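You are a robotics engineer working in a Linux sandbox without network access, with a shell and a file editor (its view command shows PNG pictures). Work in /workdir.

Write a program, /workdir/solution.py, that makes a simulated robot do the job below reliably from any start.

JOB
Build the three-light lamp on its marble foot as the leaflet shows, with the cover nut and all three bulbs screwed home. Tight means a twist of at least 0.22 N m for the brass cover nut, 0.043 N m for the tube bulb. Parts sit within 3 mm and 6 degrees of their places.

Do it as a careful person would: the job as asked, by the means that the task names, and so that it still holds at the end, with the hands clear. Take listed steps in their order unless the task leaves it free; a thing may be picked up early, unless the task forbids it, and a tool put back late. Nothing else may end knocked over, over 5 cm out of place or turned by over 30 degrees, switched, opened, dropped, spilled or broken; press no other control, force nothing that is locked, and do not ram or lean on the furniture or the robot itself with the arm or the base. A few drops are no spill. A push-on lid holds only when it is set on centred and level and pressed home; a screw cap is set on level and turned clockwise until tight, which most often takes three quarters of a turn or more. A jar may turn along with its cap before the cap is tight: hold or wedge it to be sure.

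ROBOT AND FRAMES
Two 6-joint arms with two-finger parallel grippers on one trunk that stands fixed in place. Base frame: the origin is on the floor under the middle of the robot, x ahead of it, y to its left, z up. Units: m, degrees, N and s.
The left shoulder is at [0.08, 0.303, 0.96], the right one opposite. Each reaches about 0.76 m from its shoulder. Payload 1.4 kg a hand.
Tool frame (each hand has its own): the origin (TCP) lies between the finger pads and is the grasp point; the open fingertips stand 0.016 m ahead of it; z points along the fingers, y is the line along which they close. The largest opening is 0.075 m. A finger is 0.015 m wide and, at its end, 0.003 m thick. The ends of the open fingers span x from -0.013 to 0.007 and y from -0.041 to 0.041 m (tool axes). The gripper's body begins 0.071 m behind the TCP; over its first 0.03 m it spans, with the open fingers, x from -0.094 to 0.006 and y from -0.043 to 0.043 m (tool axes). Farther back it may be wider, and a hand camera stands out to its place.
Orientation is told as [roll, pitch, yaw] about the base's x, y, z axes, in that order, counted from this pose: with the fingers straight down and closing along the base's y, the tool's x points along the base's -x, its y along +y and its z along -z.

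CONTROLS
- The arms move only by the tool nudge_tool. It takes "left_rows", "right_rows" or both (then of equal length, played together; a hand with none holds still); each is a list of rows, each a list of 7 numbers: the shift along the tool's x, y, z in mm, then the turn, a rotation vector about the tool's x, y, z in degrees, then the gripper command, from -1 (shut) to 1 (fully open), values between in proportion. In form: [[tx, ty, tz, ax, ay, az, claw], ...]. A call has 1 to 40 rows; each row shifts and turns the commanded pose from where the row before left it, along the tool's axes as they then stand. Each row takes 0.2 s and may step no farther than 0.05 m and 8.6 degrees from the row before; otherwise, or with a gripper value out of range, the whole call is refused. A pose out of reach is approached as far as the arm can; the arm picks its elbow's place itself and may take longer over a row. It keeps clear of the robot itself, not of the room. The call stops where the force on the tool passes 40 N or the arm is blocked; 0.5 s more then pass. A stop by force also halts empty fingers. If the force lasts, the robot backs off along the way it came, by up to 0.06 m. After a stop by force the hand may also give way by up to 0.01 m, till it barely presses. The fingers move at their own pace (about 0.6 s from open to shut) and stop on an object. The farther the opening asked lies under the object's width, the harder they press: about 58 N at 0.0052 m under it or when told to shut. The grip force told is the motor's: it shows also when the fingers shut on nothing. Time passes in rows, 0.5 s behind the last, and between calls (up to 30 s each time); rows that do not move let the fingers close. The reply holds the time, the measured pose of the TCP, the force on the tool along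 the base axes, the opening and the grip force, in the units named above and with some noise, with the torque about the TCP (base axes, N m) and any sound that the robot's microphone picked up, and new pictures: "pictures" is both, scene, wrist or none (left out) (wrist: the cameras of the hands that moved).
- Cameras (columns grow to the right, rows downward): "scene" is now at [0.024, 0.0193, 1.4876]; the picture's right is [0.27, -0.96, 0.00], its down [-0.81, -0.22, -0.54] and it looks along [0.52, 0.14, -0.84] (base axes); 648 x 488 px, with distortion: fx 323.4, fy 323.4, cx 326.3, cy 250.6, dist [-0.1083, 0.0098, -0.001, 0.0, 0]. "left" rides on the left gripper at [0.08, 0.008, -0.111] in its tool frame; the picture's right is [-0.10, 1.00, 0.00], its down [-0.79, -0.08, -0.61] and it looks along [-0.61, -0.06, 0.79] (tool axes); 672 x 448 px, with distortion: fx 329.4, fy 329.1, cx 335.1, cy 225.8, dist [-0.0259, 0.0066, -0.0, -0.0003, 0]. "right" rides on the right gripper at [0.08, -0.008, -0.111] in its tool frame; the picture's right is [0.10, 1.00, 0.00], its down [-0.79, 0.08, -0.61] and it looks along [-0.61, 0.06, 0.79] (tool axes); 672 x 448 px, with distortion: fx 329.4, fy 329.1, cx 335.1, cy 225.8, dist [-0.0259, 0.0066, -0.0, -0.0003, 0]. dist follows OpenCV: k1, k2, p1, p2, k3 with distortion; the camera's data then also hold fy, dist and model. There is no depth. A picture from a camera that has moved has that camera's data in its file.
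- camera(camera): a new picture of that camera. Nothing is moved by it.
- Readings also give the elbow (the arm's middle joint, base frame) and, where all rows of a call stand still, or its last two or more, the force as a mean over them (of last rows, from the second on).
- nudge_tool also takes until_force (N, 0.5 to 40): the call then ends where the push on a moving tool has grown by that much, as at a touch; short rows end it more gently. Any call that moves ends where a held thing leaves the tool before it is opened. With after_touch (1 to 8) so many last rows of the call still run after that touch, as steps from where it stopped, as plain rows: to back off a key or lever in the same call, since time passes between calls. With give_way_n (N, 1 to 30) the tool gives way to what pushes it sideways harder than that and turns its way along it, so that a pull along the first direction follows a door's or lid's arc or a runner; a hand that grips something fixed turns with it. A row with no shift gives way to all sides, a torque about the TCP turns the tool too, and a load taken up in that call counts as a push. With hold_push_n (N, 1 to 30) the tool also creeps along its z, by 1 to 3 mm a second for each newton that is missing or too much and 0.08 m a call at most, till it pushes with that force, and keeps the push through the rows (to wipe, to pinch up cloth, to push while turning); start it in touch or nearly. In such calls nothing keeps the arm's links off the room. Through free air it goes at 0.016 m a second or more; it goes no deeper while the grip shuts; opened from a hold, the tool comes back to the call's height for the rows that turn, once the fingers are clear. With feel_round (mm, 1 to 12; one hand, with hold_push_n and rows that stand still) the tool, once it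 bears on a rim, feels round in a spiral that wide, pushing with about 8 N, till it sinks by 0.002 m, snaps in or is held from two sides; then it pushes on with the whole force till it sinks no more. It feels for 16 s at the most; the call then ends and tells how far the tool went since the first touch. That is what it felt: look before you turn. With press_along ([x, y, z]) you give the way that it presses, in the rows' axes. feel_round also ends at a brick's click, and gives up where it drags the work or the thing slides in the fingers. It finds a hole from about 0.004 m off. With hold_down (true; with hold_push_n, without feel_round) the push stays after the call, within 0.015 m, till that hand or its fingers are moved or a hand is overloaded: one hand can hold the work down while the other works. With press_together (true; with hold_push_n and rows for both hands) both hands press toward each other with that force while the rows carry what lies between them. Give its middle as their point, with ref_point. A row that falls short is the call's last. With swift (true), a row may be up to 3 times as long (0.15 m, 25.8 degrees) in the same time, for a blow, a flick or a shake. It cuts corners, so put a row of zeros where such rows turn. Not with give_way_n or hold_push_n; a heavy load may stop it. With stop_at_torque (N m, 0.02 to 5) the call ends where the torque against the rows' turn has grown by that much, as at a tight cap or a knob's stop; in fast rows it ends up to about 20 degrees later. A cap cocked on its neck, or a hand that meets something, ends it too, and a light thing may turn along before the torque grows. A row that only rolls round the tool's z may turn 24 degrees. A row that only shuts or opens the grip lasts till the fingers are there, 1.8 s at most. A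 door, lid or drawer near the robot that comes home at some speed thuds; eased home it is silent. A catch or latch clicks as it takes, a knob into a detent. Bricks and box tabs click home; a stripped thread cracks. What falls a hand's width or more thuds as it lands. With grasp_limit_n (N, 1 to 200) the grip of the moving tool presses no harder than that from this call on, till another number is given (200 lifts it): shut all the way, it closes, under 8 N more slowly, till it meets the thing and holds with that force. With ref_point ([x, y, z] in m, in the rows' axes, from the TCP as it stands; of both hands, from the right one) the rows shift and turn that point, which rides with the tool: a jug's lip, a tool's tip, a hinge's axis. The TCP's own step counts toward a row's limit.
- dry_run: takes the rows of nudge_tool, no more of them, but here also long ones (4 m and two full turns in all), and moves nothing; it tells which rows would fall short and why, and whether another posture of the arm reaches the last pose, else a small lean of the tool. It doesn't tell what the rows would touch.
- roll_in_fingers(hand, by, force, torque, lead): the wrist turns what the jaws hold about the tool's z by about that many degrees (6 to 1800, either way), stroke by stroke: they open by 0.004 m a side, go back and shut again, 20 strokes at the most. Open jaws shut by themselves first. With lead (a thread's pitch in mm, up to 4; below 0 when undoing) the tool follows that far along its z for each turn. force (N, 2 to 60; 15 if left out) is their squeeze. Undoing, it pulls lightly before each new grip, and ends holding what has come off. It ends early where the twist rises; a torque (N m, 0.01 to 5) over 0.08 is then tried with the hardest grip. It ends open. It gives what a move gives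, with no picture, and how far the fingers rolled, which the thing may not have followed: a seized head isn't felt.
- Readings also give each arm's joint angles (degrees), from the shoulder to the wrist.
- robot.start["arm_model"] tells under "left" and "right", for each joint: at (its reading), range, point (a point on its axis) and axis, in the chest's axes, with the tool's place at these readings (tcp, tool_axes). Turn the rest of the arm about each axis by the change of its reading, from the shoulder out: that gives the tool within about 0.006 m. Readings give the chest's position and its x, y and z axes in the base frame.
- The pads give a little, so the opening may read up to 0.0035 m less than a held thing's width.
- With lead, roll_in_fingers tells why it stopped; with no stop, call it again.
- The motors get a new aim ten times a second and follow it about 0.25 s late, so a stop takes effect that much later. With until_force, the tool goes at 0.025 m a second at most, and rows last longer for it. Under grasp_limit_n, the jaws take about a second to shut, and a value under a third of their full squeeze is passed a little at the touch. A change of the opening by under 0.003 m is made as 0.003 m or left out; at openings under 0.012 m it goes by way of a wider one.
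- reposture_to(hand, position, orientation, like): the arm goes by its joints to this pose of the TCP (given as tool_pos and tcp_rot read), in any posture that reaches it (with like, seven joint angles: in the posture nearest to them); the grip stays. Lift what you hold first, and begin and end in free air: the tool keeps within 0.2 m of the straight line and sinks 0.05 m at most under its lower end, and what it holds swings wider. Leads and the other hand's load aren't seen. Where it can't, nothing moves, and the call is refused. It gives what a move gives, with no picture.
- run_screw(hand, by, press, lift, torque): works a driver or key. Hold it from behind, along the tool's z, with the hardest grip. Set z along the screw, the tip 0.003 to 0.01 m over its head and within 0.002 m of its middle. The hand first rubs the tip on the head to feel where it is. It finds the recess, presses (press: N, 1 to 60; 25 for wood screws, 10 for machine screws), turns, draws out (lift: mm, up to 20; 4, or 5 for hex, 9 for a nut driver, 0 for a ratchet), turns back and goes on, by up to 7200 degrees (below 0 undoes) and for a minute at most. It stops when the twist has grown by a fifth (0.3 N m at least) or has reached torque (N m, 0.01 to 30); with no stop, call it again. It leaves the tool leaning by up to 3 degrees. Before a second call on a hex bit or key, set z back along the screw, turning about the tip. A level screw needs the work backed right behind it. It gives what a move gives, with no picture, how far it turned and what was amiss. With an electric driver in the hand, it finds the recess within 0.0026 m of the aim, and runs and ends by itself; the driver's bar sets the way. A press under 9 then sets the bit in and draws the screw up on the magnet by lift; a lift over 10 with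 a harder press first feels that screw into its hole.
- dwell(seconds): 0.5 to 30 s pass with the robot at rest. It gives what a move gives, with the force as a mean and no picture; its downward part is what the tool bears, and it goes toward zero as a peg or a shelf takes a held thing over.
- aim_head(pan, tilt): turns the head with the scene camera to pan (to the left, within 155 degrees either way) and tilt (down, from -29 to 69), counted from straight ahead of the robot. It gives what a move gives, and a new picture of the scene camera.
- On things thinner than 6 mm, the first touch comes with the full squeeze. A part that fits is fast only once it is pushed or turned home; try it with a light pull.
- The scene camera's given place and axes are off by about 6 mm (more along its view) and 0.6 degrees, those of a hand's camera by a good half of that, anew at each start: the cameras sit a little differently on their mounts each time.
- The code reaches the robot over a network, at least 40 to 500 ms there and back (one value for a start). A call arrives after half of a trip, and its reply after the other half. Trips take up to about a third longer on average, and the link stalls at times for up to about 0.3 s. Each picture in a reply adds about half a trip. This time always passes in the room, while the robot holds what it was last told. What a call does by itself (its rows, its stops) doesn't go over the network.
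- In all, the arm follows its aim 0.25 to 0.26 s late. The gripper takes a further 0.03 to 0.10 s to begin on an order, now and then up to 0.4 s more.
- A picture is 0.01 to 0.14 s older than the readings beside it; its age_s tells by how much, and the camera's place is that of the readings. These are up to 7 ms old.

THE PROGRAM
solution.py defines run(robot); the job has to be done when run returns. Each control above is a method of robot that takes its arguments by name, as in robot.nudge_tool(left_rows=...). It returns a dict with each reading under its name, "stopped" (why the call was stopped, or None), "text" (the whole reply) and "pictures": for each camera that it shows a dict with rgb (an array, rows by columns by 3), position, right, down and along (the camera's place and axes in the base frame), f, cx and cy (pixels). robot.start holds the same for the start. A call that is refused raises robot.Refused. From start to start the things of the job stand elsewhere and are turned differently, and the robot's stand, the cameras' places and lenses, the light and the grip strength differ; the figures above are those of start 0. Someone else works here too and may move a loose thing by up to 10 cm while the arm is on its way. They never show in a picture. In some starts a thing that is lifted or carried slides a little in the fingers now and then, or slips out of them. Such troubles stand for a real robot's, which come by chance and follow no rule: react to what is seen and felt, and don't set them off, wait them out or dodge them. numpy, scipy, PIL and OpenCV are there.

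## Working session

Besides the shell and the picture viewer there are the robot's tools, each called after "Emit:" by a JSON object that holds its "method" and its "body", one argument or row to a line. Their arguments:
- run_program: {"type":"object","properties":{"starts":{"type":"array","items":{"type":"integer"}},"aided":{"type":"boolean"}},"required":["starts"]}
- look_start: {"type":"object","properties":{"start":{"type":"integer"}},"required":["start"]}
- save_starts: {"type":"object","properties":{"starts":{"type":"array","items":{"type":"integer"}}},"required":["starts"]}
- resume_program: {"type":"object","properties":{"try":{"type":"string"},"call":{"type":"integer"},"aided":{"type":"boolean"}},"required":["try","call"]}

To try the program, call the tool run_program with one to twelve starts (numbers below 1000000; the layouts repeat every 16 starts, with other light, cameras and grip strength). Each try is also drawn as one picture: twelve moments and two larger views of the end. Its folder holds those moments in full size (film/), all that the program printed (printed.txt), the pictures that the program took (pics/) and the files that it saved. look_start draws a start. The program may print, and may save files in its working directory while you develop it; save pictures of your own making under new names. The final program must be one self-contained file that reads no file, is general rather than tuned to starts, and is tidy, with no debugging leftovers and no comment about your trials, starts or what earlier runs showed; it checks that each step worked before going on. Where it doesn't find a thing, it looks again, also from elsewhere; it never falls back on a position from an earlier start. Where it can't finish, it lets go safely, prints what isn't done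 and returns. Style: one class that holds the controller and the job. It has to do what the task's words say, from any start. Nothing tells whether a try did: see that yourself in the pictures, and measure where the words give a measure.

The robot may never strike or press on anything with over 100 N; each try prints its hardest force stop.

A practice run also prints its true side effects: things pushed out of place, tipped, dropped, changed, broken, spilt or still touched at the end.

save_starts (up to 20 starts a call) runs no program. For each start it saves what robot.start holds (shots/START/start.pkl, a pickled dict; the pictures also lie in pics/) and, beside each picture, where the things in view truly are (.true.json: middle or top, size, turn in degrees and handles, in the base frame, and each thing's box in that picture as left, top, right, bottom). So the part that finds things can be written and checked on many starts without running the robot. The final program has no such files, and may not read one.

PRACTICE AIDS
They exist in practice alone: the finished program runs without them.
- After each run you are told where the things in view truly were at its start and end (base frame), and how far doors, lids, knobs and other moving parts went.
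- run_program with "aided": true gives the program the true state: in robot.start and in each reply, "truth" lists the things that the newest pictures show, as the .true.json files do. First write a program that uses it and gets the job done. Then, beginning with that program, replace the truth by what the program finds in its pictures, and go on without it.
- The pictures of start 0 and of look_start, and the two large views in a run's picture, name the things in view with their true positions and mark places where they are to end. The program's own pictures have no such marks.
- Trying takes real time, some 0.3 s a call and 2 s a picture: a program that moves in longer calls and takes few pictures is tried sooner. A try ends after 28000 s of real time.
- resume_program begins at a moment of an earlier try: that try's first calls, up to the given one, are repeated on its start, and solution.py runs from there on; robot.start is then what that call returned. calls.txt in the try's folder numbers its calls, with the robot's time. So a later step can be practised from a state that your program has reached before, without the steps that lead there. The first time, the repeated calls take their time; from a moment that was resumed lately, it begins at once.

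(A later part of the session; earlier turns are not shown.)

```bash
cd /workdir && cat src/b3_find.py src/b4_plan.py
```

```text
# ---------------------------------------------------------------- finding things on the table

TABLE = 0.74
CELL = 5 * MM
MAP = np.stack(np.meshgrid(np.arange(0.12, 0.76, CELL), np.arange(-0.58, 0.92, CELL), indexing="ij"), -1)
COUNTS = {"foot": 1, "block": 1, "column": 1, "hub": 1, "nut": 1, "arm": 3, "cup": 3, "sleeve": 3, "shade": 3,
          "bulb": 3}
SYMMETRY = {"hub": 120 * DEG, "arm": 360 * DEG, "block": 180 * DEG}
LYING = pose((0, 0, 0), (0, np.pi / 2, 0))


def grounded(kind, T):
    """T at the height at which the thing rests on the table, or an upright bulb in a hole of the block."""
    raised = 4 * MM * (kind == "bulb" and T[2, 2] > 0.9)
    return shifted(T, (TABLE + raised - carry(T, SHAPES[kind].corners)[:, 2].min()) * UP)


def resting(kind, attitude):
    """The pose of a thing that rests in this attitude with its middle over the origin."""
    return grounded(kind, shifted(attitude, -carry(attitude, SHAPES[kind].middle)))


def usual_rests(kind):
    return [resting(kind, LYING if kind == "bulb" else np.eye(4))]


def all_rests(kind):
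    """Also the attitudes in which a thing may lie after a fall: those that keep its weight lowest."""
    if kind in ("bulb", "foot", "block"):
        return usual_rests(kind)
    shape = SHAPES[kind]
    pitch, spin = np.meshgrid(np.arange(30, 181, 2), np.arange(0, 360, 6) if kind == "arm" else [0], indexing="ij")
    attitudes = pose(turn=np.multiply.outer(pitch * DEG, (0, 1, 0))) @ pose(turn=np.multiply.outer(spin * DEG, UP))
    height = -(attitudes[..., 2, :3] @ (shape.corners - shape.centre).T).min(-1)
    low = np.argwhere(height == ndimage.minimum_filter(height, (21, 9), mode=("nearest", "wrap")))
    return usual_rests(kind) + [resting(kind, attitudes[i, j]) for i, j in low
                                if i > 0 and (pitch[i, j] < 180 or kind != "arm")]


def leaning_rests(kind):
    """Poses in which a thing may lean on others, or lie on top of one."""
    attitudes = [pose(turn=(0, pitch * DEG, 0)) @ upright(0, 0, 0, spin * DEG)
                 for pitch in range(15, 180, 20) for spin in range(0, 360, 30 if kind == "arm" else 360)]
    return ([resting(kind, attitude) for attitude in attitudes]
            + [shifted(rest, height * MM * UP) for rest in all_rests(kind) for height in (4, 18)])


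def hues(view):
    r, g, b = np.moveaxis(np.log(cv2.GaussianBlur(view.rgb, (0, 0), 1.2).astype(np.float32) + 10), -1, 0)
    return np.dstack([r - g, b - g, g])


def table_hue(views):
    """The commonest colour where the table must be."""
    cells = MAP[36:80:2, 76:220:2].reshape(-1, 2)
    found = []
    for view in views:
        pixels, depth = project(view, np.c_[cells, np.full(len(cells), TABLE)])
        found.append(sample(hues(view), pixels)[in_picture(view, pixels, depth) & (sample(view.open, pixels) > 0)])
    found = np.vstack(found)
    counts, us, vs = np.histogram2d(found[:, 0], found[:, 1], np.arange(-0.4, 0.4, 0.01))
    i, j = np.unravel_index(ndimage.gaussian_filter(counts, 1).argmax(), counts.shape)
    return np.median(found[norm(found[:, :2] - (us[i] + 0.005, vs[j] + 0.005)) < 0.03], 0)


def paint_odds(view, bare):
    """For each pixel, how well it suits each paint. `bare` is the table's colour in this camera."""
    u, v, light = np.moveaxis(hues(view) - np.float32(bare), -1, 0)

    def over(value, soft):
        return np.clip(0.5 + value / (2 * soft), 0, 1)

    pale = over(u - 0.032, 0.012) * over(0.2 - u, 0.03)
    white = pale * over(v + 0.25, 0.05) * over(light + 0.55, 0.25)
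    return np.dstack([over(-v - 0.9 * u - 0.1 - 0.1 * over(0.3 - light, 0.2), 0.06) * over(u - 0.03, 0.02),
                      over(u + v - 0.25, 0.1) * over(u - 0.2, 0.06),
                      over(v - u - 0.35, 0.12),
                      white,
                      np.maximum(pale * over(v - 0.01, 0.02) * over(-0.15 - light, 0.2), over(-1.6 - light, 0.25)),
                      white * over(light + 0.1, 0.3),
                      over(0.034 - abs(u), 0.012) * over(0.09 - abs(v), 0.03) * over(light + 1.8, 0.2)])


def votes(views, bare, layers):
    """For each cell over the table, layer by layer, the mean of what the views show there."""
    points = np.float32(np.concatenate(np.broadcast_arrays(MAP[None], np.array(layers)[:, None, None, None]), -1)[..., :3])
    total, weight = np.zeros(points.shape[:3] + (7,), np.float32), np.zeros(points.shape[:3], np.float32)
    for view in views:
        pixels, depth = project(view, points[0])
        near = (norm(points[0] - view.T[:3, 3]) < 0.6) & (depth > 0) & (np.abs(pixels - (336, 224)) < 480).all(-1)
        if near.any():
            pixels, depth = project(view, points[:, near])
            share = in_picture(view, pixels, depth) * sample(view.open, pixels) / norm(points[:, near] - view.T[:3, 3]) ** 3
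            odds = paint_odds(view, bare[view.hand])
            total[:, near] += np.concatenate([sample(odds[..., :4].copy(), pixels), sample(odds[..., 4:].copy(), pixels)],
                                             -1) * share[..., None]
            weight[:, near] += share
    return total / (weight[..., None] + 2)


def bare_table(views, bare):
    """The cells of the map in which the table's top shows."""
    labels = ndimage.label(ndimage.binary_opening(votes(views, bare, [TABLE])[0, ..., BARE] > 0.4))[0]
    return labels == 1 + np.bincount(labels[labels > 0], minlength=2)[1:].argmax()


def cells_at(points):
    """The index, into the map, of the cells under these points."""
    cells = np.clip(np.round((points[..., :2] - MAP[0, 0]) / CELL).astype(int), 0, np.array(MAP.shape[:2]) - 1)
    return tuple(np.moveaxis(cells, -1, 0))


def distance_to(cells):
    return ndimage.distance_transform_edt(~cells) * CELL


def work_region(top):
    """The open part of the table with all that stands in it or at its rim."""
    filled = ndimage.binary_fill_holes(distance_to(top) <= 0.025)
    return distance_to(distance_to(~filled) > 0.07) < 0.095


def hull_of(cells):
    hull = np.zeros(MAP.shape[:2], np.uint8)
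    return cv2.fillConvexPoly(hull, cv2.convexHull(np.int32(cells[:, ::-1])), 1) > 0


def footprint(shape, T):
    """The cells of the map that a thing covers."""
    cells = np.zeros(MAP.shape[:2], np.uint8)
    for facet in np.int32(np.round((carry(T, shape.facets)[..., 1::-1] - MAP[0, 0, ::-1]) / CELL)):
        cv2.fillConvexPoly(cells, facet, 1)
    return cells > 0


def colour_guesses(volume, region, kind, rest, most):
    """The poses at which a thing best suits the colours seen, and stands out from what is round it."""
    shape = SHAPES[kind]
    shown = shape.areas * (shape.paints != STEEL) * (shape.normals[:, 2] > 0.5 if kind == "block" else 1)
    picks = np.searchsorted(np.cumsum(shown), (np.arange(40) + 0.5) / 40 * shown.sum())
    a, b = (np.arange(40) * np.array([[0.618], [0.414]]) + 0.5) % 1
    probes = (np.array([a * b, (1 - a) * b, (1 - a) * (1 - b), a * (1 - b)]).T[:, None] @ shape.facets[picks])[:, 0]
    shell = probes + 11 * MM * shape.normals[picks]
    outside = (cKDTree(shape.spots).query(shell)[0] > 8 * MM) | (kind == "block")
    if kind == "block":     # its top stands out from the table round it, and from its holes
        shell = probes * (1, 1, 0) / np.abs(probes[:, :2] / (0.09, 0.032)).max(1)[:, None] + probes * UP
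        shell[::2] = np.resize([(x, 0, 17) for x in HOLES], (20, 3)) * MM
    turn = SYMMETRY.get(kind, 0) * (kind != "hub") if abs(rest[2, 2]) > 0.99 else 2 * np.pi
    poses = pose(turn=np.outer(np.arange(0, max(turn, 1e-6), 10 * DEG), UP)) @ rest

    def mean(points, paints):
        cells = np.round((points - (0, 0, TABLE + CELL / 2)) / CELL).astype(int)
        found = [volume[paint, min(max(k, 0), volume.shape[1] - 1), 24 + i:, 24 + j:][:MAP.shape[0], :MAP.shape[1]]
                 for (i, j, k), paint in zip(cells, paints) if k >= -1]
        return sum(found) / len(found)

    merits = np.array([mean(carry(T, probes - 2 * MM * shape.normals[picks]), shape.paints[picks])
                       - mean(carry(T, shell[outside]), shape.paints[picks][outside]) for T in poses])
    merit = merits.max(0) * region
    peaks = np.argwhere((merit == ndimage.maximum_filter(merit, 5)) & (merit > 0.06))
    peaks = sorted(map(tuple, peaks), key=lambda peak: -merit[peak])[:most]
    return [(shifted(poses[merits[:, i, j].argmax()], (*MAP[i, j], 0)), merit[i, j]) for i, j in peaks]


def best_views(views, shape, T, count, others=()):
    middle = carry(T, shape.middle)
    near = sorted([view for view in views if in_picture(view, *project(view, middle))],
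                  key=lambda view: norm(view.T[:3, 3] - middle))[:2 * count + 1]
    return sorted(near, key=lambda view: -outline(view, shape, T, others, 40).weights.sum())[:count]


def is_round(kind, T):
    """Whether a thing looks the same however it is turned about the vertical."""
    return kind not in SYMMETRY and abs(T[2, 2]) > 0.98


def locate(views, kind, T, shift, others=(), lift=1.5 * MM, any_yaw=False, lean=0.0):
    """Fits a thing that rests near T."""
    shape = SHAPES[kind]
    middle = carry(T, 35 * MM * UP if kind == "bulb" else shape.middle)
    turns = lean * T[:3, :2 + (kind in SYMMETRY)].T if lean else [] if is_round(kind, T) else [(8 if any_yaw else 5) * DEG * UP]
    free = freedom(middle, np.diag([shift, shift, lift]), turns)
    yaws = {"hub": np.arange(0, 120, 24), "bulb": [0, 180]}.get(kind, [0]) if any_yaw and not is_round(kind, T) else [0]
    axis = T[:3, 2] if kind == "hub" else UP
    return likeliest([search(views, shape, turned(T, yaw * DEG * axis, middle), free, others, tries=1 + 2 * (len(yaws) < 3))
                      for yaw in yaws])


def without(view, things):
    """A copy of a view that lacks the colours and the edges which some things account for."""
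    edges = np.zeros(view.open.shape, np.uint8)
    for k, (shape, T) in enumerate(things):
        for pixel in project(view, carry(T, outline(view, shape, T, things[:k] + things[k + 1:], 2000).points))[0]:
            cv2.circle(edges, np.int32(pixel.round()), 2, 1, -1)
    return Record(**{**vars(view), "open": view.open & ~(painted(view, things) | edges), "ridges": view.ridges * (1 - edges[..., None])})


def overlap(a, b, leaning):
    """Whether two things, given as (shape, pose), take up the same place on the table or, if they may lean, in space."""
    if leaning:
        a, b = sorted((carry(T, shape.skin) for shape, T in (a, b)), key=len)
        return (cKDTree(b).query(a)[0] < 4 * MM).mean() > 0.25
    a, b = footprint(*a), footprint(*b)
    return (a & b).sum() > 0.25 * min(a.sum(), b.sum())


def find_things(views, bare, region, wanted, known, rests):
    """Finds up to the wanted number of each kind in a region of the map, apart from the known (shape, pose) pairs."""
    leaning, taken, guesses, dice = rests is leaning_rests, [], [], np.random.default_rng(len(views))
    views = [without(view, known) for view in views] if leaning else views
    volume = np.moveaxis(votes(views, bare, TABLE + CELL * (np.arange(16) + 0.5)), -1, 0)
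    for shape, T in known:
        cells, heights = footprint(shape, T), carry(T, shape.corners)[:, 2] - TABLE
        if heights.min() < 0.01:
            volume[:, :int(heights.max() / CELL) + 1, cells] = 0
            if shape is not SHAPES["block"]:
                taken, region = taken + [(shape, T)], region & (~cells | leaning)
    volume = np.pad(volume, ((0, 0), (0, 0), (24, 24), (24, 24)))

    def guess_at(kind, T, colour):
        seen = best_views(views, SHAPES[kind], T, 3, known)
        found = locate(seen, kind, T, 3 * MM, known, (1.5 + 2 * leaning) * MM, True, 6 * DEG * leaning)
        return Record(kind=kind, T=found.T, share=found.share, length=found.length, colour=colour,
                      merit=(found.share + 0.3 * min(colour, 0.5)) * min(1, found.length / (150 + 250 * leaning)))

    for kind, count in wanted.items():
        starts = [start for rest in rests(kind) for start in colour_guesses(volume, region, kind, rest, 2 * count + 4)]
        starts = sorted(starts, key=lambda start: -start[1])[:50]
        if kind == "bulb":
            starts += [(grounded(kind, T @ pose((x * MM, 0, 0))), 0.5)
                       for shape, T in known if shape is SHAPES["block"] for x in HOLES]
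        tries = [guess_at(kind, T, colour) for T, colour in starts]
        for step in range(80 * (leaning and len(tries) > 0)):       # anew from near the best so far, or from them upside down
            best = sorted(tries[:len(tries) if step > 50 else len(starts)], key=lambda guess: -guess.merit)[:8]
            guess = best[dice.integers(len(best))]
            T = turned(guess.T, np.pi * (step % 4 == 0) * guess.T[:3, 0], middle := carry(guess.T, SHAPES[kind].middle))
            tries.append(guess_at(kind, shifted(turned(T, dice.normal(0, 9 * DEG, 3), middle), dice.normal(0, 3 * MM, 3)), guess.colour))
        guesses += tries
    things = []
    for guess in sorted(guesses, key=lambda g: -g.merit):
        if guess.merit > 0.55 and sum(t.kind == guess.kind for t in things) < wanted[guess.kind]:
            if guess.kind == "block" or not any(overlap((SHAPES[guess.kind], guess.T), thing, leaning) for thing in taken):
                things.append(guess)
                taken += [(SHAPES[guess.kind], guess.T)] * (guess.kind != "block")
    find_things.guesses = guesses  #D
    return sorted(things, key=lambda thing: -thing.share * thing.length)[:1] if leaning else things


def levelling(things):
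    """The move that takes the plane on which the things stand to the table's height."""
    feet = np.array([t.T[:3, 3] for t in things if t.kind != "bulb"]) - (0.4, 0.2, TABLE)
    rates, weights = np.c_[np.ones(len(feet)), feet[:, :2]], np.ones(len(feet))
    for _ in range(5):
        plane = np.linalg.solve(rates.T @ (weights[:, None] * rates) + np.diag([0.01, 0.005, 0.005]),
                                rates.T @ (weights * feet[:, 2]))
        weights = 1 / (1 + ((rates @ plane - feet[:, 2]) / MM) ** 2)
    return turned(pose((0, 0, -plane[0])), (-plane[2], plane[1], 0), (0.4, 0.2, TABLE))


def clutter(free, top):
    """Points on all that may stand where the table's top doesn't show: the farther in, the higher it may be."""
    cells = np.argwhere(top)
    depth = np.minimum(distance_to(free), distance_to(~hull_of(np.vstack([cells, cells + (80, 12)]))) - 2 * CELL)
    height = np.clip(3 * depth + 40 * depth ** 2, 0, 0.3) * (depth > 0)
    levels = np.arange(CELL, 0.3, CELL)
    solid = height[..., None] >= levels
    i, j, k = np.nonzero(solid & ~ndimage.binary_erosion(np.pad(solid, ((0, 0), (0, 0), (0, 1))), border_value=1)[..., :-1])
    return thinned(np.c_[MAP[i, j], TABLE + levels[k]], 8 * MM)


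# ---------------------------------------------------------------- holds and the room they need

# height on the thing, its width there, how far ahead of the TCP the pads meet it, how much wider they open (mm); its use
BUILD, CARRY, PINCH, ENDWISE = range(4)
GRIPS = {"foot": [(62, 7.2, 0, 20, BUILD)],
         "column": [(55.5, 41.2, 2, 20, BUILD), (25, 45.6, 3, 20, CARRY), (25, 45.6, 11, 10, PINCH), (29, 58, 9, 12, ENDWISE)],
         "hub": [(12.5, 58, 7, 17, BUILD), (4, 58, 7, 17, PINCH)],
         "arm": [(62, 19.3, 0, 20, BUILD), (13, 28.8, 6, 20, CARRY), (64, 19.3, 10, 14, PINCH), (38, 19.3, 8, 14, PINCH),
                 (17, 16, 10.5, 14, ENDWISE)],
         "nut": [(26, 27.9, 3, 20, BUILD), (1, 54, 5, 20, PINCH)],
         "cup": [(10.6, 51, 9, 20, BUILD), (5, 50, 11.5, 20, PINCH)],
         "sleeve": [(38.5, 37.9, 3, 20, BUILD), (14, 26.9, 5, 20, CARRY), (14, 26.9, 11, 10, PINCH), (25, 50, 9, 12, ENDWISE)],
         "shade": [(62, 63.5, 9, 11.5, BUILD)],
         "bulb": [(42, 24, 3, 20, BUILD), (34, 24, 7, 20, CARRY), (23, 24, 7, 20, CARRY), (4.5, 13, 7, 20, CARRY),
                  (42, 24, 10, 10, PINCH), (28, 24, 10, 10, PINCH), (28.85, 57.7, 10, 12, ENDWISE)]}
SQUEEZE = {"foot": 200, "column": 30, "hub": 35, "arm": 45, "nut": 30, "cup": 18, "sleeve": 18, "shade": 14, "bulb": 14}
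DROOP = {"foot": 0.022}      # how far a thing's weight pulls the hand down
TILTS = np.r_[-165:-14:15, 0, 8, 15, 22, 30, 37, 45, 52, 60:181:15] * DEG
SPINS = upright(0, 0, 0) @ pose(turn=np.outer(np.arange(36) * 10 * DEG, UP))
WIDE = 0.075        # the largest opening
BACK = 0.065        # how far the hand draws back from a hold
CAMERA = np.array([0.08, 0, -0.111])

# balls that fill the hand: x, y, z and radius in mm
FINGER_BALLS = np.array([(x, y, z, r) for xs, y, z, r in [
    ((-2, 5), 1.7, 12, 3), ((-11, -4, 3), 2.7, 3, 4), ((-19, -8, 2), 4, -8, 5.5), ((-29, -14, 0), 7.5, -22, 8),
    ((-44, -23, -3), 11, -38, 11), ((-68, -48, -28, -6), 14, -56, 14)] for x in xs]) * MM
BODY_BALLS = np.array([(x, y, -86, 23) for x in (-80, -56, -32, -8) for y in (-29, 0, 29)]
                      + [(-44, 0, -125, 40), (-44, 0, -166, 46), (88, 0, -121, 31), (25, 0, -115, 14),
                         (52, 0, -118, 14)]) * MM
FINGER_CORNERS = np.array([(x, y, z) for x, z, ys in [(7, 15, (0, 3)), (-4, 15, (0, 3)), (-17, 0, (6,)), (-80, -53, (25,))]
                           for y in ys]) * MM


def both_fingers(points, opening):
    points = points + np.multiply.outer(opening / 2, (0, 1, 0))[..., None, :]
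    return np.concatenate([points, points * (1, -1, 1)], -2)


def widest_between(shape, tool):
    """The opening at which the fingers, or a slightly larger pair, would first meet a thing."""
    x, y, z = carry(inv(tool), shape.spots).T / MM
    between = (z < 16) & (x < 8) & (x > np.interp(z, (-76, -53, -32, -10, 0, 15), (-94, -80, -45, -26, -17, -4)) - 2)
    return 2 * MM * (np.abs(y) - np.interp(z, (-53, -15), (3, 0)))[between].max(initial=0)


def holds_of(kind):
    """The tool poses, in a thing's own frame, at which the hand may hold it."""
    spins = np.arange(3, 36, 6) if kind == "hub" else np.arange(36)
    grip, tilt, spin = (a.ravel() for a in np.meshgrid(np.arange(len(GRIPS[kind])), TILTS, spins, indexing="ij"))
    height, width, lead, spare, use = np.array(GRIPS[kind], float)[grip].T
    bow = pose(np.outer((use == ENDWISE) * (kind == "arm"), (-EYE / 2, 0, 0)))
    T = (bow @ SPINS[spin] @ tool_pose(np.outer(height * MM, UP), 0 * tilt, tilt)
         @ pose(np.outer(-lead * MM, UP), np.outer(use == ENDWISE, 90 * DEG * UP)))
    _, first, family = np.unique(np.c_[grip, tilt, spin % {"arm": 36, "hub": 12}.get(kind, 1)], axis=0,
                                 return_index=True, return_inverse=True)
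    skin = cKDTree(SHAPES[kind].skin)
    clear = np.array([widest_between(SHAPES[kind], T[k]) < (width[k] + 3.5) * MM
                      and (skin.query(carry(T[k], BODY_BALLS[:, :3]))[0] > BODY_BALLS[:, 3]).all() for k in first])[family]
    clear &= (use != ENDWISE) | (np.abs(np.cos(tilt)) < 0.1)
    builds, doubt = (use == BUILD) & (tilt >= 0) & (tilt < 46 * DEG), np.array([0.0, 0, 2, 3])[use.astype(int)]
    if kind == "arm":
        eye = np.array([(x, y, 14) for x in (-5, 5) for y in (-10, 0, 10)]) * MM - (EYE, 0, 0)
        doubt[builds] = [2 * hidden(carry(tool, CAMERA), eye, [(SHAPES[kind], np.eye(4)), *hand_shapes(tool, 0.019)]).mean()
                         for tool in T[builds]]
    return Record(T=T, width=width * MM, tilt=tilt, family=family, clear=clear, opening=(width + spare) * MM,
                  builds=builds, doubt=doubt, passes=clear & (use == CARRY) & (height < 25) & (np.abs(tilt + np.pi / 2) < 0.3))


HOLDS = {kind: holds_of(kind) for kind in GRIPS}


def arm_balls(hand, tools, opening):
    """Middles and radii of balls that fill fingers, hand and forearm at each tool pose."""
    points = forward(hand, inverse(hand, tools)[0])[1]
    fore = points[:, 3, None] + np.linspace(0, 1, 5)[:, None] * (points[:, 2, None] - points[:, 3, None])
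    return (np.concatenate([carry(tools, both_fingers(FINGER_BALLS[:, :3], opening)), carry(tools, BODY_BALLS[:, :3]),
                            fore], 1), np.r_[FINGER_BALLS[:, 3], FINGER_BALLS[:, 3], BODY_BALLS[:, 3], [0.05] * 5])


def padded(middles, radii, more=0.0):
    """An arm's balls with the room that the robot keeps between its arms."""
    return middles, radii + np.where(radii > 0.02, 14 * MM, MM) + more


def finger_height(tools, opening):
    return carry(tools, both_fingers(FINGER_CORNERS, opening))[..., 2].min(-1) - TABLE


def from_above(tools, opening):
    """Which tool poses keep the fingers off the table, and don't point them up."""
    return (finger_height(tools, opening) > 0.5 * MM) & (tools[:, 2, 2] < 0.3)


def gaps(room, middles, radii):
    """How far each set of balls keeps from the points in the room, the other arm and the robot's deck and shoulders."""
    near = np.minimum(room.tree.query(middles, distance_upper_bound=0.085)[0], 0.085) + room.slack
    deck = norm(np.maximum(np.abs(middles - (-0.2, 0, 0.83)) - (0.36, 0.42, 0.063), 0)) - 4 * MM
    shoulders = norm(np.maximum(np.abs(np.abs(middles) - (0.06, 0.3, 0.94)) - (0, 0, 0.05), 0)) - 0.056
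    near = np.minimum(near, np.minimum(deck, shoulders))
    for middle, radius in room.balls:
        near = np.minimum(near, norm(middles - middle) - radius)
    return (near - radii).min(-1)


def hand_gaps(room, hand, tools, opening):
    middles, radii = arm_balls(hand, tools, opening)
    body = 2 * len(FINGER_BALLS)
    return np.minimum(gaps(room, middles, radii), (middles[:, body:, 2] - radii[body:]).min(1) - TABLE)


def crowding(gap):
    """The cost of coming this near to something."""
    return np.where(gap > 1.5 * MM, (np.maximum(12 * MM - gap, 0) / (4.5 * MM)) ** 2, np.inf)


def cheapest(costs, further, most=900):
    """The choice whose known cost and further cost add up least, and that sum. Further costs are found lazily."""
    order, best = np.argsort(costs)[:most], (None, np.inf)
    for first in range(0, len(order), 60):
        batch = order[first:first + 60]
        batch = batch[costs[batch] < best[1]]
        if not len(batch):
            break
        total = costs[batch] + further(batch)
        if total.min() < best[1]:
            best = batch[total.argmin()], total.min()
    return best
```

```bash
cd /workdir && cat src/a_head.py build.py
```

```text
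"""Builds the three-light lamp on its marble foot with two soft arms and their cameras.

Lengths are in metres and angles in radians, unless a table or a name says mm or degrees.
Poses are 4 x 4 matrices in the base frame.
"""
from collections import Counter
from contextlib import suppress
from itertools import takewhile
from types import SimpleNamespace as Record

import cv2
import numpy as np
from scipy import linalg, ndimage, sparse
from scipy.spatial import cKDTree
from scipy.spatial.transform import Rotation

MM, DEG = 1e-3, np.pi / 180
HANDS = ("left", "right")
SIDE = {"left": 1.0, "right": -1.0}
OTHER = {"left": "right", "right": "left"}
UP = np.array([0.0, 0.0, 1.0])


# ---------------------------------------------------------------- poses

def pose(at=(0, 0, 0), turn=(0, 0, 0)):
    """Pose(s) from a position and a rotation vector."""
    at, turn = np.broadcast_arrays(np.asarray(at, float), np.asarray(turn, float))
    T = np.zeros(at.shape[:-1] + (4, 4))
    T[..., :3, :3] = Rotation.from_rotvec(turn.reshape(-1, 3).copy()).as_matrix().reshape(at.shape + (3,))
    T[..., :3, 3], T[..., 3, 3] = at, 1
    return T


def upright(x, y, z, yaw=0.0):
    return pose((x, y, z), (0, 0, yaw))


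def inv(T):
    return np.linalg.inv(T)


def carry(T, points):
    """The points of a frame as seen from outside it."""
    return points @ np.swapaxes(T[..., :3, :3], -1, -2) + (T[..., None, :3, 3] if T.ndim > 2 else T[:3, 3])


def shifted(T, by):
    T = T.copy()
    T[..., :3, 3] += by
    return T


def turned(T, turn, about):
    """T after a turn, given in the base's axes, about a point."""
    return pose(about, turn) @ pose(-np.asarray(about)) @ T


def turn_between(A, B):
    """Rotation vector, in the base's axes, that takes A to B."""
    return Rotation.from_matrix(B[:3, :3] @ A[:3, :3].T).as_rotvec()


def between(A, B, share):
    """The pose that lies a share of the way from A to B."""
    return shifted(turned(A, share * turn_between(A, B), A[:3, 3]), share * (B - A)[:3, 3])


def yaw_of(T):
    return np.arctan2(T[1, 0], T[0, 0])


def lean_of(T):
    return np.arccos(np.clip(T[2, 2], -1, 1))


def wrap(angle, period=2 * np.pi):
    return (angle + period / 2) % period - period / 2


def norm(v):
    return np.linalg.norm(v, axis=-1)


def unit(v):
    return v / np.maximum(norm(v), 1e-12)[..., None]


def skew(v):
    return np.cross(np.eye(3), v[..., None, :])


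FINGERS_DOWN = pose(turn=(0, np.pi, 0))


def tool_pose(at, heading, tilt):
    """Tool pose(s) that close level and point `tilt` from straight down towards `heading`."""
    return (pose(at, np.multiply.outer(heading, UP)) @ pose(turn=np.multiply.outer(tilt, (0, -1, 0)))
            @ FINGERS_DOWN)


# ---------------------------------------------------------------- the arms

JOINT_RANGE = np.array([[-148, 173], [-88, 118], [18, 175], [-88, 88], [2, 178], [-118, 118]]) * DEG
JOINT_SAG = np.array([0, 0.05, 0.03, 0.35, 0.6, 0.6]) * DEG      # per N m
JOINT_PLAY = np.array([0.12, 0.06, 0.05, 0.08, 0.08, 0.1]) * DEG
# the likely errors of an arm: six joint offsets, the camera's seat (six), extra sag, the shoulder's seat (six)
MOUNT_DOUBT = np.r_[np.array([0.6, 0.6, 0.6, 3, 2, 2]) * DEG, [3 * MM] * 3, [0.35 * DEG] * 3, 0.3,
                    np.array([12, 5, 4]) * MM, [0.45 * DEG] * 3]
CHEST = np.array([0, 0, 0.96])


def shoulder(hand):
    return CHEST + (0.06, 0.3 * SIDE[hand], 0)


def forward(hand, q):
    """Tool pose(s), joint points and joint axes at the joint angles q."""
    s = SIDE[hand]
    points = shoulder(hand) + np.array([[0, 0, 0], [0.02, 0, 0], [0.02, 0, 0.264], [-0.04, 0, 0.509],
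                                        [-0.04, 0, 0.583], [-0.04, 0, 0.583]])
    axes = np.array([[0, 0, -s], [0, 1, 0], [0, 1, 0], [0, 1, 0], [-s, 0, 0], [0, 1, 0]], float)
    links = pose(points, axes * q[..., None]) @ pose(-points)
    for j in range(1, 6):
        links[..., j, :, :] = links[..., j - 1, :, :] @ links[..., j, :, :]
    tool = links[..., 5, :, :] @ pose(shoulder(hand) + (0.004, -0.1663 * s, 0.583), (s * np.pi / 2, 0, 0))
    return tool, carry(links, points[:, None])[..., 0, :], (links[..., :3, :3] @ axes[..., None])[..., 0]


def inverse(hand, T, offsets=0.0):
    """Joint angles (elbow up) for tool pose(s), and how far they keep from the joints' ends."""
    s, x, z = SIDE[hand], T[..., :3, 0], T[..., :3, 2]
    wrist = T[..., :3, 3] - 0.1663 * z - 0.044 * x - shoulder(hand)
    out = unit(wrist * (1, 1, 0))
    pitch = np.arctan2((z * out).sum(-1), z[..., 2])
    pitch = np.where(pitch < -np.pi / 2, pitch + 2 * np.pi, pitch)
    r = norm(wrist[..., :2]) - 0.02 - 0.074 * np.sin(pitch)
    h = wrist[..., 2] - 0.074 * np.cos(pitch)
    upper, fore = 0.264, np.hypot(0.06, 0.245)
    cos = (r * r + h * h - upper ** 2 - fore ** 2) / (2 * upper * fore)
    bend = np.arccos(np.clip(cos, -1, 1))
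    q2 = np.arctan2(r, h) - np.arctan2(fore * np.sin(bend), upper + fore * np.cos(bend))
    q3 = bend + np.arctan2(0.06, 0.245)
    x0 = out * np.cos(pitch)[..., None] - UP * np.sin(pitch)[..., None]
    q = np.stack([-s * np.arctan2(out[..., 1], out[..., 0]), q2, q3, pitch - q2 - q3,
                  np.arccos(np.clip(-s * (z * np.cross(UP, out)).sum(-1), -1, 1)),
                  -s * np.arctan2((np.cross(x0, x) * z).sum(-1), (x0 * x).sum(-1))], -1)
    room = np.minimum(q - offsets - JOINT_RANGE[:, 0], JOINT_RANGE[:, 1] - q + offsets).min(-1)
    return q, room - np.maximum(np.abs(cos) - 1, 0)


def joint_sag(hand, q):
    """How far each joint gives under the arm's own weight."""
    T, P, A = forward(hand, q)
    centres = np.array([P[0], (P[1] + P[2]) / 2, (P[2] + P[3]) / 2, (P[3] + P[4]) / 2,
                        P[4] + 0.02 * T[:3, 2], P[4] + 0.08 * T[:3, 2] + 0.01 * T[:3, 0]])
    weights = np.array([0, 12.2, 8.3, 4.5, 3.4, 7.4])
    return JOINT_SAG * [np.cross(weights[j:] @ (centres[j:] - P[j]), -UP) @ A[j] for j in range(6)]


def corrected(hand, q, errors, play=0.0):
    """The move that takes the hand from where it is read to where it truly is."""
    true = forward(hand, q + errors[:6] + (1 + errors[12]) * joint_sag(hand, q) + play)[0]
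    return shifted(turned(true, errors[16:], shoulder(hand)), errors[13:16]) @ inv(forward(hand, q)[0])


# ---------------------------------------------------------------- cameras

def camera_pose(picture):
    u, _, vt = np.linalg.svd(np.array([picture["right"], picture["down"], picture["along"]], float).T)
    T = pose(picture["position"])
    T[:3, :3] = u @ vt
    return T


def seated(camera, tool, seat):
    """A camera's pose after the error of its seat, which is given in the tool's axes."""
    axes = tool[:3, :3]
    return shifted(turned(camera, axes @ seat[3:6], camera[:3, 3]), axes @ seat[:3])


def project(view, points):
    """Pixels and depths of points."""
    local = (points - view.T[:3, 3]) @ view.T[:3, :3]
    xy = local[..., :2] / np.maximum(local[..., 2:], 1e-3)
    x, y, r2 = xy[..., 0], xy[..., 1], np.minimum((xy ** 2).sum(-1), 4.0)
    k1, k2, p1, p2, k3 = view.dist
    gain = 1 + r2 * (k1 + r2 * (k2 + r2 * k3))
    bent = np.stack([x * gain + 2 * p1 * x * y + p2 * (r2 + 2 * x * x),
                     y * gain + 2 * p2 * x * y + p1 * (r2 + 2 * y * y)], -1)
    return bent * view.K.diagonal()[:2] + view.K[:2, 2], local[..., 2]


def unproject(view, pixels):
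    """Ideal image coordinates (x / z, y / z) of pixels."""
    return cv2.undistortPointsIter(np.float64(pixels).reshape(-1, 1, 2), view.K, view.dist, None, None,
                                   (3, 20, 1e-8)).reshape(-1, 2)


def pixel_rates(T, focal, points):
    """How the pixels of points change as the points move: 2 x 3 for each."""
    axes = np.swapaxes(T[..., :3, :3], -1, -2)
    local = (axes @ (points - T[..., :3, 3])[..., None])[..., 0]
    depth = np.maximum(local[:, 2:], 0.02)
    return (axes[..., :2, :] - (local[:, :2] / depth)[..., None] * axes[..., 2:, :]) * (focal / depth)[..., None]


def feature_tracks(views):
    """Features that several views share: view index, point index and ideal image coordinates."""
    sift = cv2.SIFT_create(1500, contrastThreshold=0.015, enable_precise_upscale=True)
    spots, marks = [], []
    for view in views:
        grey = (255 * (cv2.cvtColor(view.rgb, cv2.COLOR_RGB2GRAY) / 255) ** 0.7).astype(np.uint8)
        keys, mark = sift.detectAndCompute(grey, cv2.erode(view.open, np.ones((25, 25), np.uint8)))
        spots.append(unproject(view, [key.pt for key in keys]))
        marks.append(np.sqrt(mark / mark.sum(1, keepdims=True)))
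    first = np.cumsum([0] + [len(s) for s in spots])
    links = []
    for a in range(len(views)):
        for b in range(a):
            alike = marks[a] @ marks[b].T
            best = np.argpartition(-alike, 1, axis=1)[:, :2]
            gap = 1 - np.take_along_axis(alike, best, 1)
            i = np.flatnonzero((gap[:, 0] < 0.6 * gap[:, 1]) & (alike.argmax(0)[best[:, 0]] == np.arange(len(best))))
            if len(i) >= 16:
                fits = cv2.findEssentialMat(spots[a][i], spots[b][best[i, 0]], np.eye(3),
                                            cv2.USAC_ACCURATE, 0.999, 0.0025)[1]
                if fits is not None and fits.sum() >= 14:
                    i = i[fits.ravel() > 0]
                    links.append(np.c_[first[a] + i, first[b] + best[i, 0]])
    links = np.vstack(links)
    graph = sparse.coo_matrix((np.ones(len(links)), links.T), shape=(first[-1],) * 2)
    track = sparse.csgraph.connected_components(graph, directed=False)[1]
    owner = np.repeat(np.arange(len(views)), np.diff(first))
    count = np.bincount(track)
    good = ((count >= 3) & (np.bincount(np.unique(np.c_[track, owner], axis=0)[:, 0]) == count))[track]
    return owner[good], np.unique(track[good], return_inverse=True)[1], np.vstack(spots)[good]


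def bundle_adjust(views):
    """Finds each arm's errors from what its camera saw, and sets the views' poses."""
    owner, point, seen = feature_tracks(views)
    count, size = point.max() + 1, len(MOUNT_DOUBT)
    doubt = np.concatenate([MOUNT_DOUBT] * 2 + [JOINT_PLAY] * len(views))
    values = np.zeros(len(doubt))

    def cameras():
        rates = np.zeros((len(views), 6, len(values)))
        for i, view in enumerate(views):
            own = slice(2 * size + 6 * i, 2 * size + 6 * i + 6)
            k = HANDS.index(view.hand) * size
            errors = values[k:k + size]
            move = corrected(view.hand, view.q, errors, values[own])
            view.tool = move @ view.read
            view.T = seated(move @ view.given, view.tool, errors[6:12])
            _, P, A = forward(view.hand, view.q + errors[:6])
            joints = np.c_[np.cross(A, view.T[:3, 3] - errors[13:16] - P), A].T
            rates[i, :, own] = rates[i, :, k:k + 6] = joints
            rates[i, :, k + 6:k + 12] = np.kron(np.eye(2), view.tool[:3, :3])
            rates[i, :, k + 12] = joints @ joint_sag(view.hand, view.q)
            rates[i, :, k + 13:k + size] = np.eye(6)
            rates[i, :3, k + 16:k + size] = skew(shoulder(view.hand) - view.T[:3, 3])
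        return np.array([v.T for v in views])[owner], rates.reshape(-1, len(values))

    def tool_drift(rates):
        """How far each tool lies beside its readings on average, which is little, and how that changes."""
        shares = np.array([[view.hand == hand for view in views] for hand in HANDS]) * 2 / len(views) / (2.5 * MM)
        rates = rates[:, :3] + skew(np.array([(view.T - view.tool)[:3, 3] for view in views])) @ rates[:, 3:]
        return ((shares @ [(view.tool - view.read)[:2, 3] for view in views]).ravel(),
                np.tensordot(shares, rates[:, :2], 1).reshape(4, -1))

    def summed(index, terms, length):
        total = np.zeros((length,) + terms.shape[1:])
        np.add.at(total, index, terms)
        return total

    T, _ = cameras()
    rays = unit((T[:, :3, :3] @ np.c_[seen, np.ones(len(seen))][..., None])[..., 0])
    guess = np.zeros((count, 3))
    guess[point] = T[:, :3, 3] + 0.5 * rays
    across = np.eye(3) - rays[:, :, None] * rays[:, None, :]
    X = np.linalg.solve(summed(point, across, count) + 1e-4 * np.eye(3),
                        summed(point, across @ T[:, :3, 3:], count) + 1e-4 * guess[..., None])[..., 0]
    behind = point[((X[point] - T[:, :3, 3]) * rays).sum(1) < 0.08]
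    X[behind] = guess[behind]
    rows, columns = np.broadcast_arrays(6 * owner[:, None, None] + np.arange(6)[:, None],
                                        3 * point[:, None, None] + np.arange(3))
    for step in range(24):
        T, rates = cameras()
        arm = X[point] - T[:, :3, 3]
        local = (arm[:, None] @ T[:, :3, :3])[:, 0]
        miss = 330 * (local[:, :2] / np.maximum(local[:, 2:], 0.02) - seen)
        root = np.sqrt((local[:, 2] > 0.03) / (1 + (norm(miss) / max(0.6, 40 * 0.7 ** step)) ** 2)) / 0.4
        by_point = pixel_rates(T, 330, X[point]) * root[:, None, None]
        by_view = np.concatenate([-by_point, by_point @ skew(arm)], 2)
        Jp, Jv, r = by_point.transpose(0, 2, 1), by_view.transpose(0, 2, 1), (miss * root[:, None])[..., None]
        spread = np.linalg.inv(summed(point, Jp @ by_point, count) + 3 * np.eye(3))
        V = sparse.bsr_matrix((spread, np.arange(count), np.arange(count + 1))).tocsr()
        W = sparse.csr_matrix(((Jv @ by_point).ravel(), (rows.ravel(), columns.ravel())),
                              shape=(6 * len(views), 3 * count))
        S = (sparse.block_diag(list(summed(owner, Jv @ by_view, len(views)))) - W @ V @ W.T).toarray()
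        pull = summed(point, Jp @ r, count).ravel()
        slope = summed(owner, Jv @ r, len(views)).ravel() - W @ (V @ pull)
        drift, by_value = tool_drift(rates.reshape(len(views), 6, -1))
        H = rates.T @ S @ rates + np.diag(doubt ** -2.0) + by_value.T @ by_value
        change = -np.linalg.solve(H, rates.T @ slope + values / doubt ** 2 + by_value.T @ drift)
        values += change
        X -= (V @ (pull + W.T @ (rates @ change))).reshape(-1, 3)
    cameras()
    return {hand: values[k * size:(k + 1) * size] for k, hand in enumerate(HANDS)}
"""src/*.py -> final.py (self-contained, no dev lines)"""
import glob,re,ast
src=''.join(open(f).read() for f in sorted(glob.glob('/workdir/src/*.py')))
out=''.join(l for l in src.splitlines(True) if not l.rstrip().endswith('#D'))
ast.parse(out)
assert not re.search(r'self\.(say|show|mark|heard)\(',out)
open('/workdir/final.py','w').write(out)
print(len(out.splitlines()),'lines, longest',max(map(len,out.splitlines())))
```

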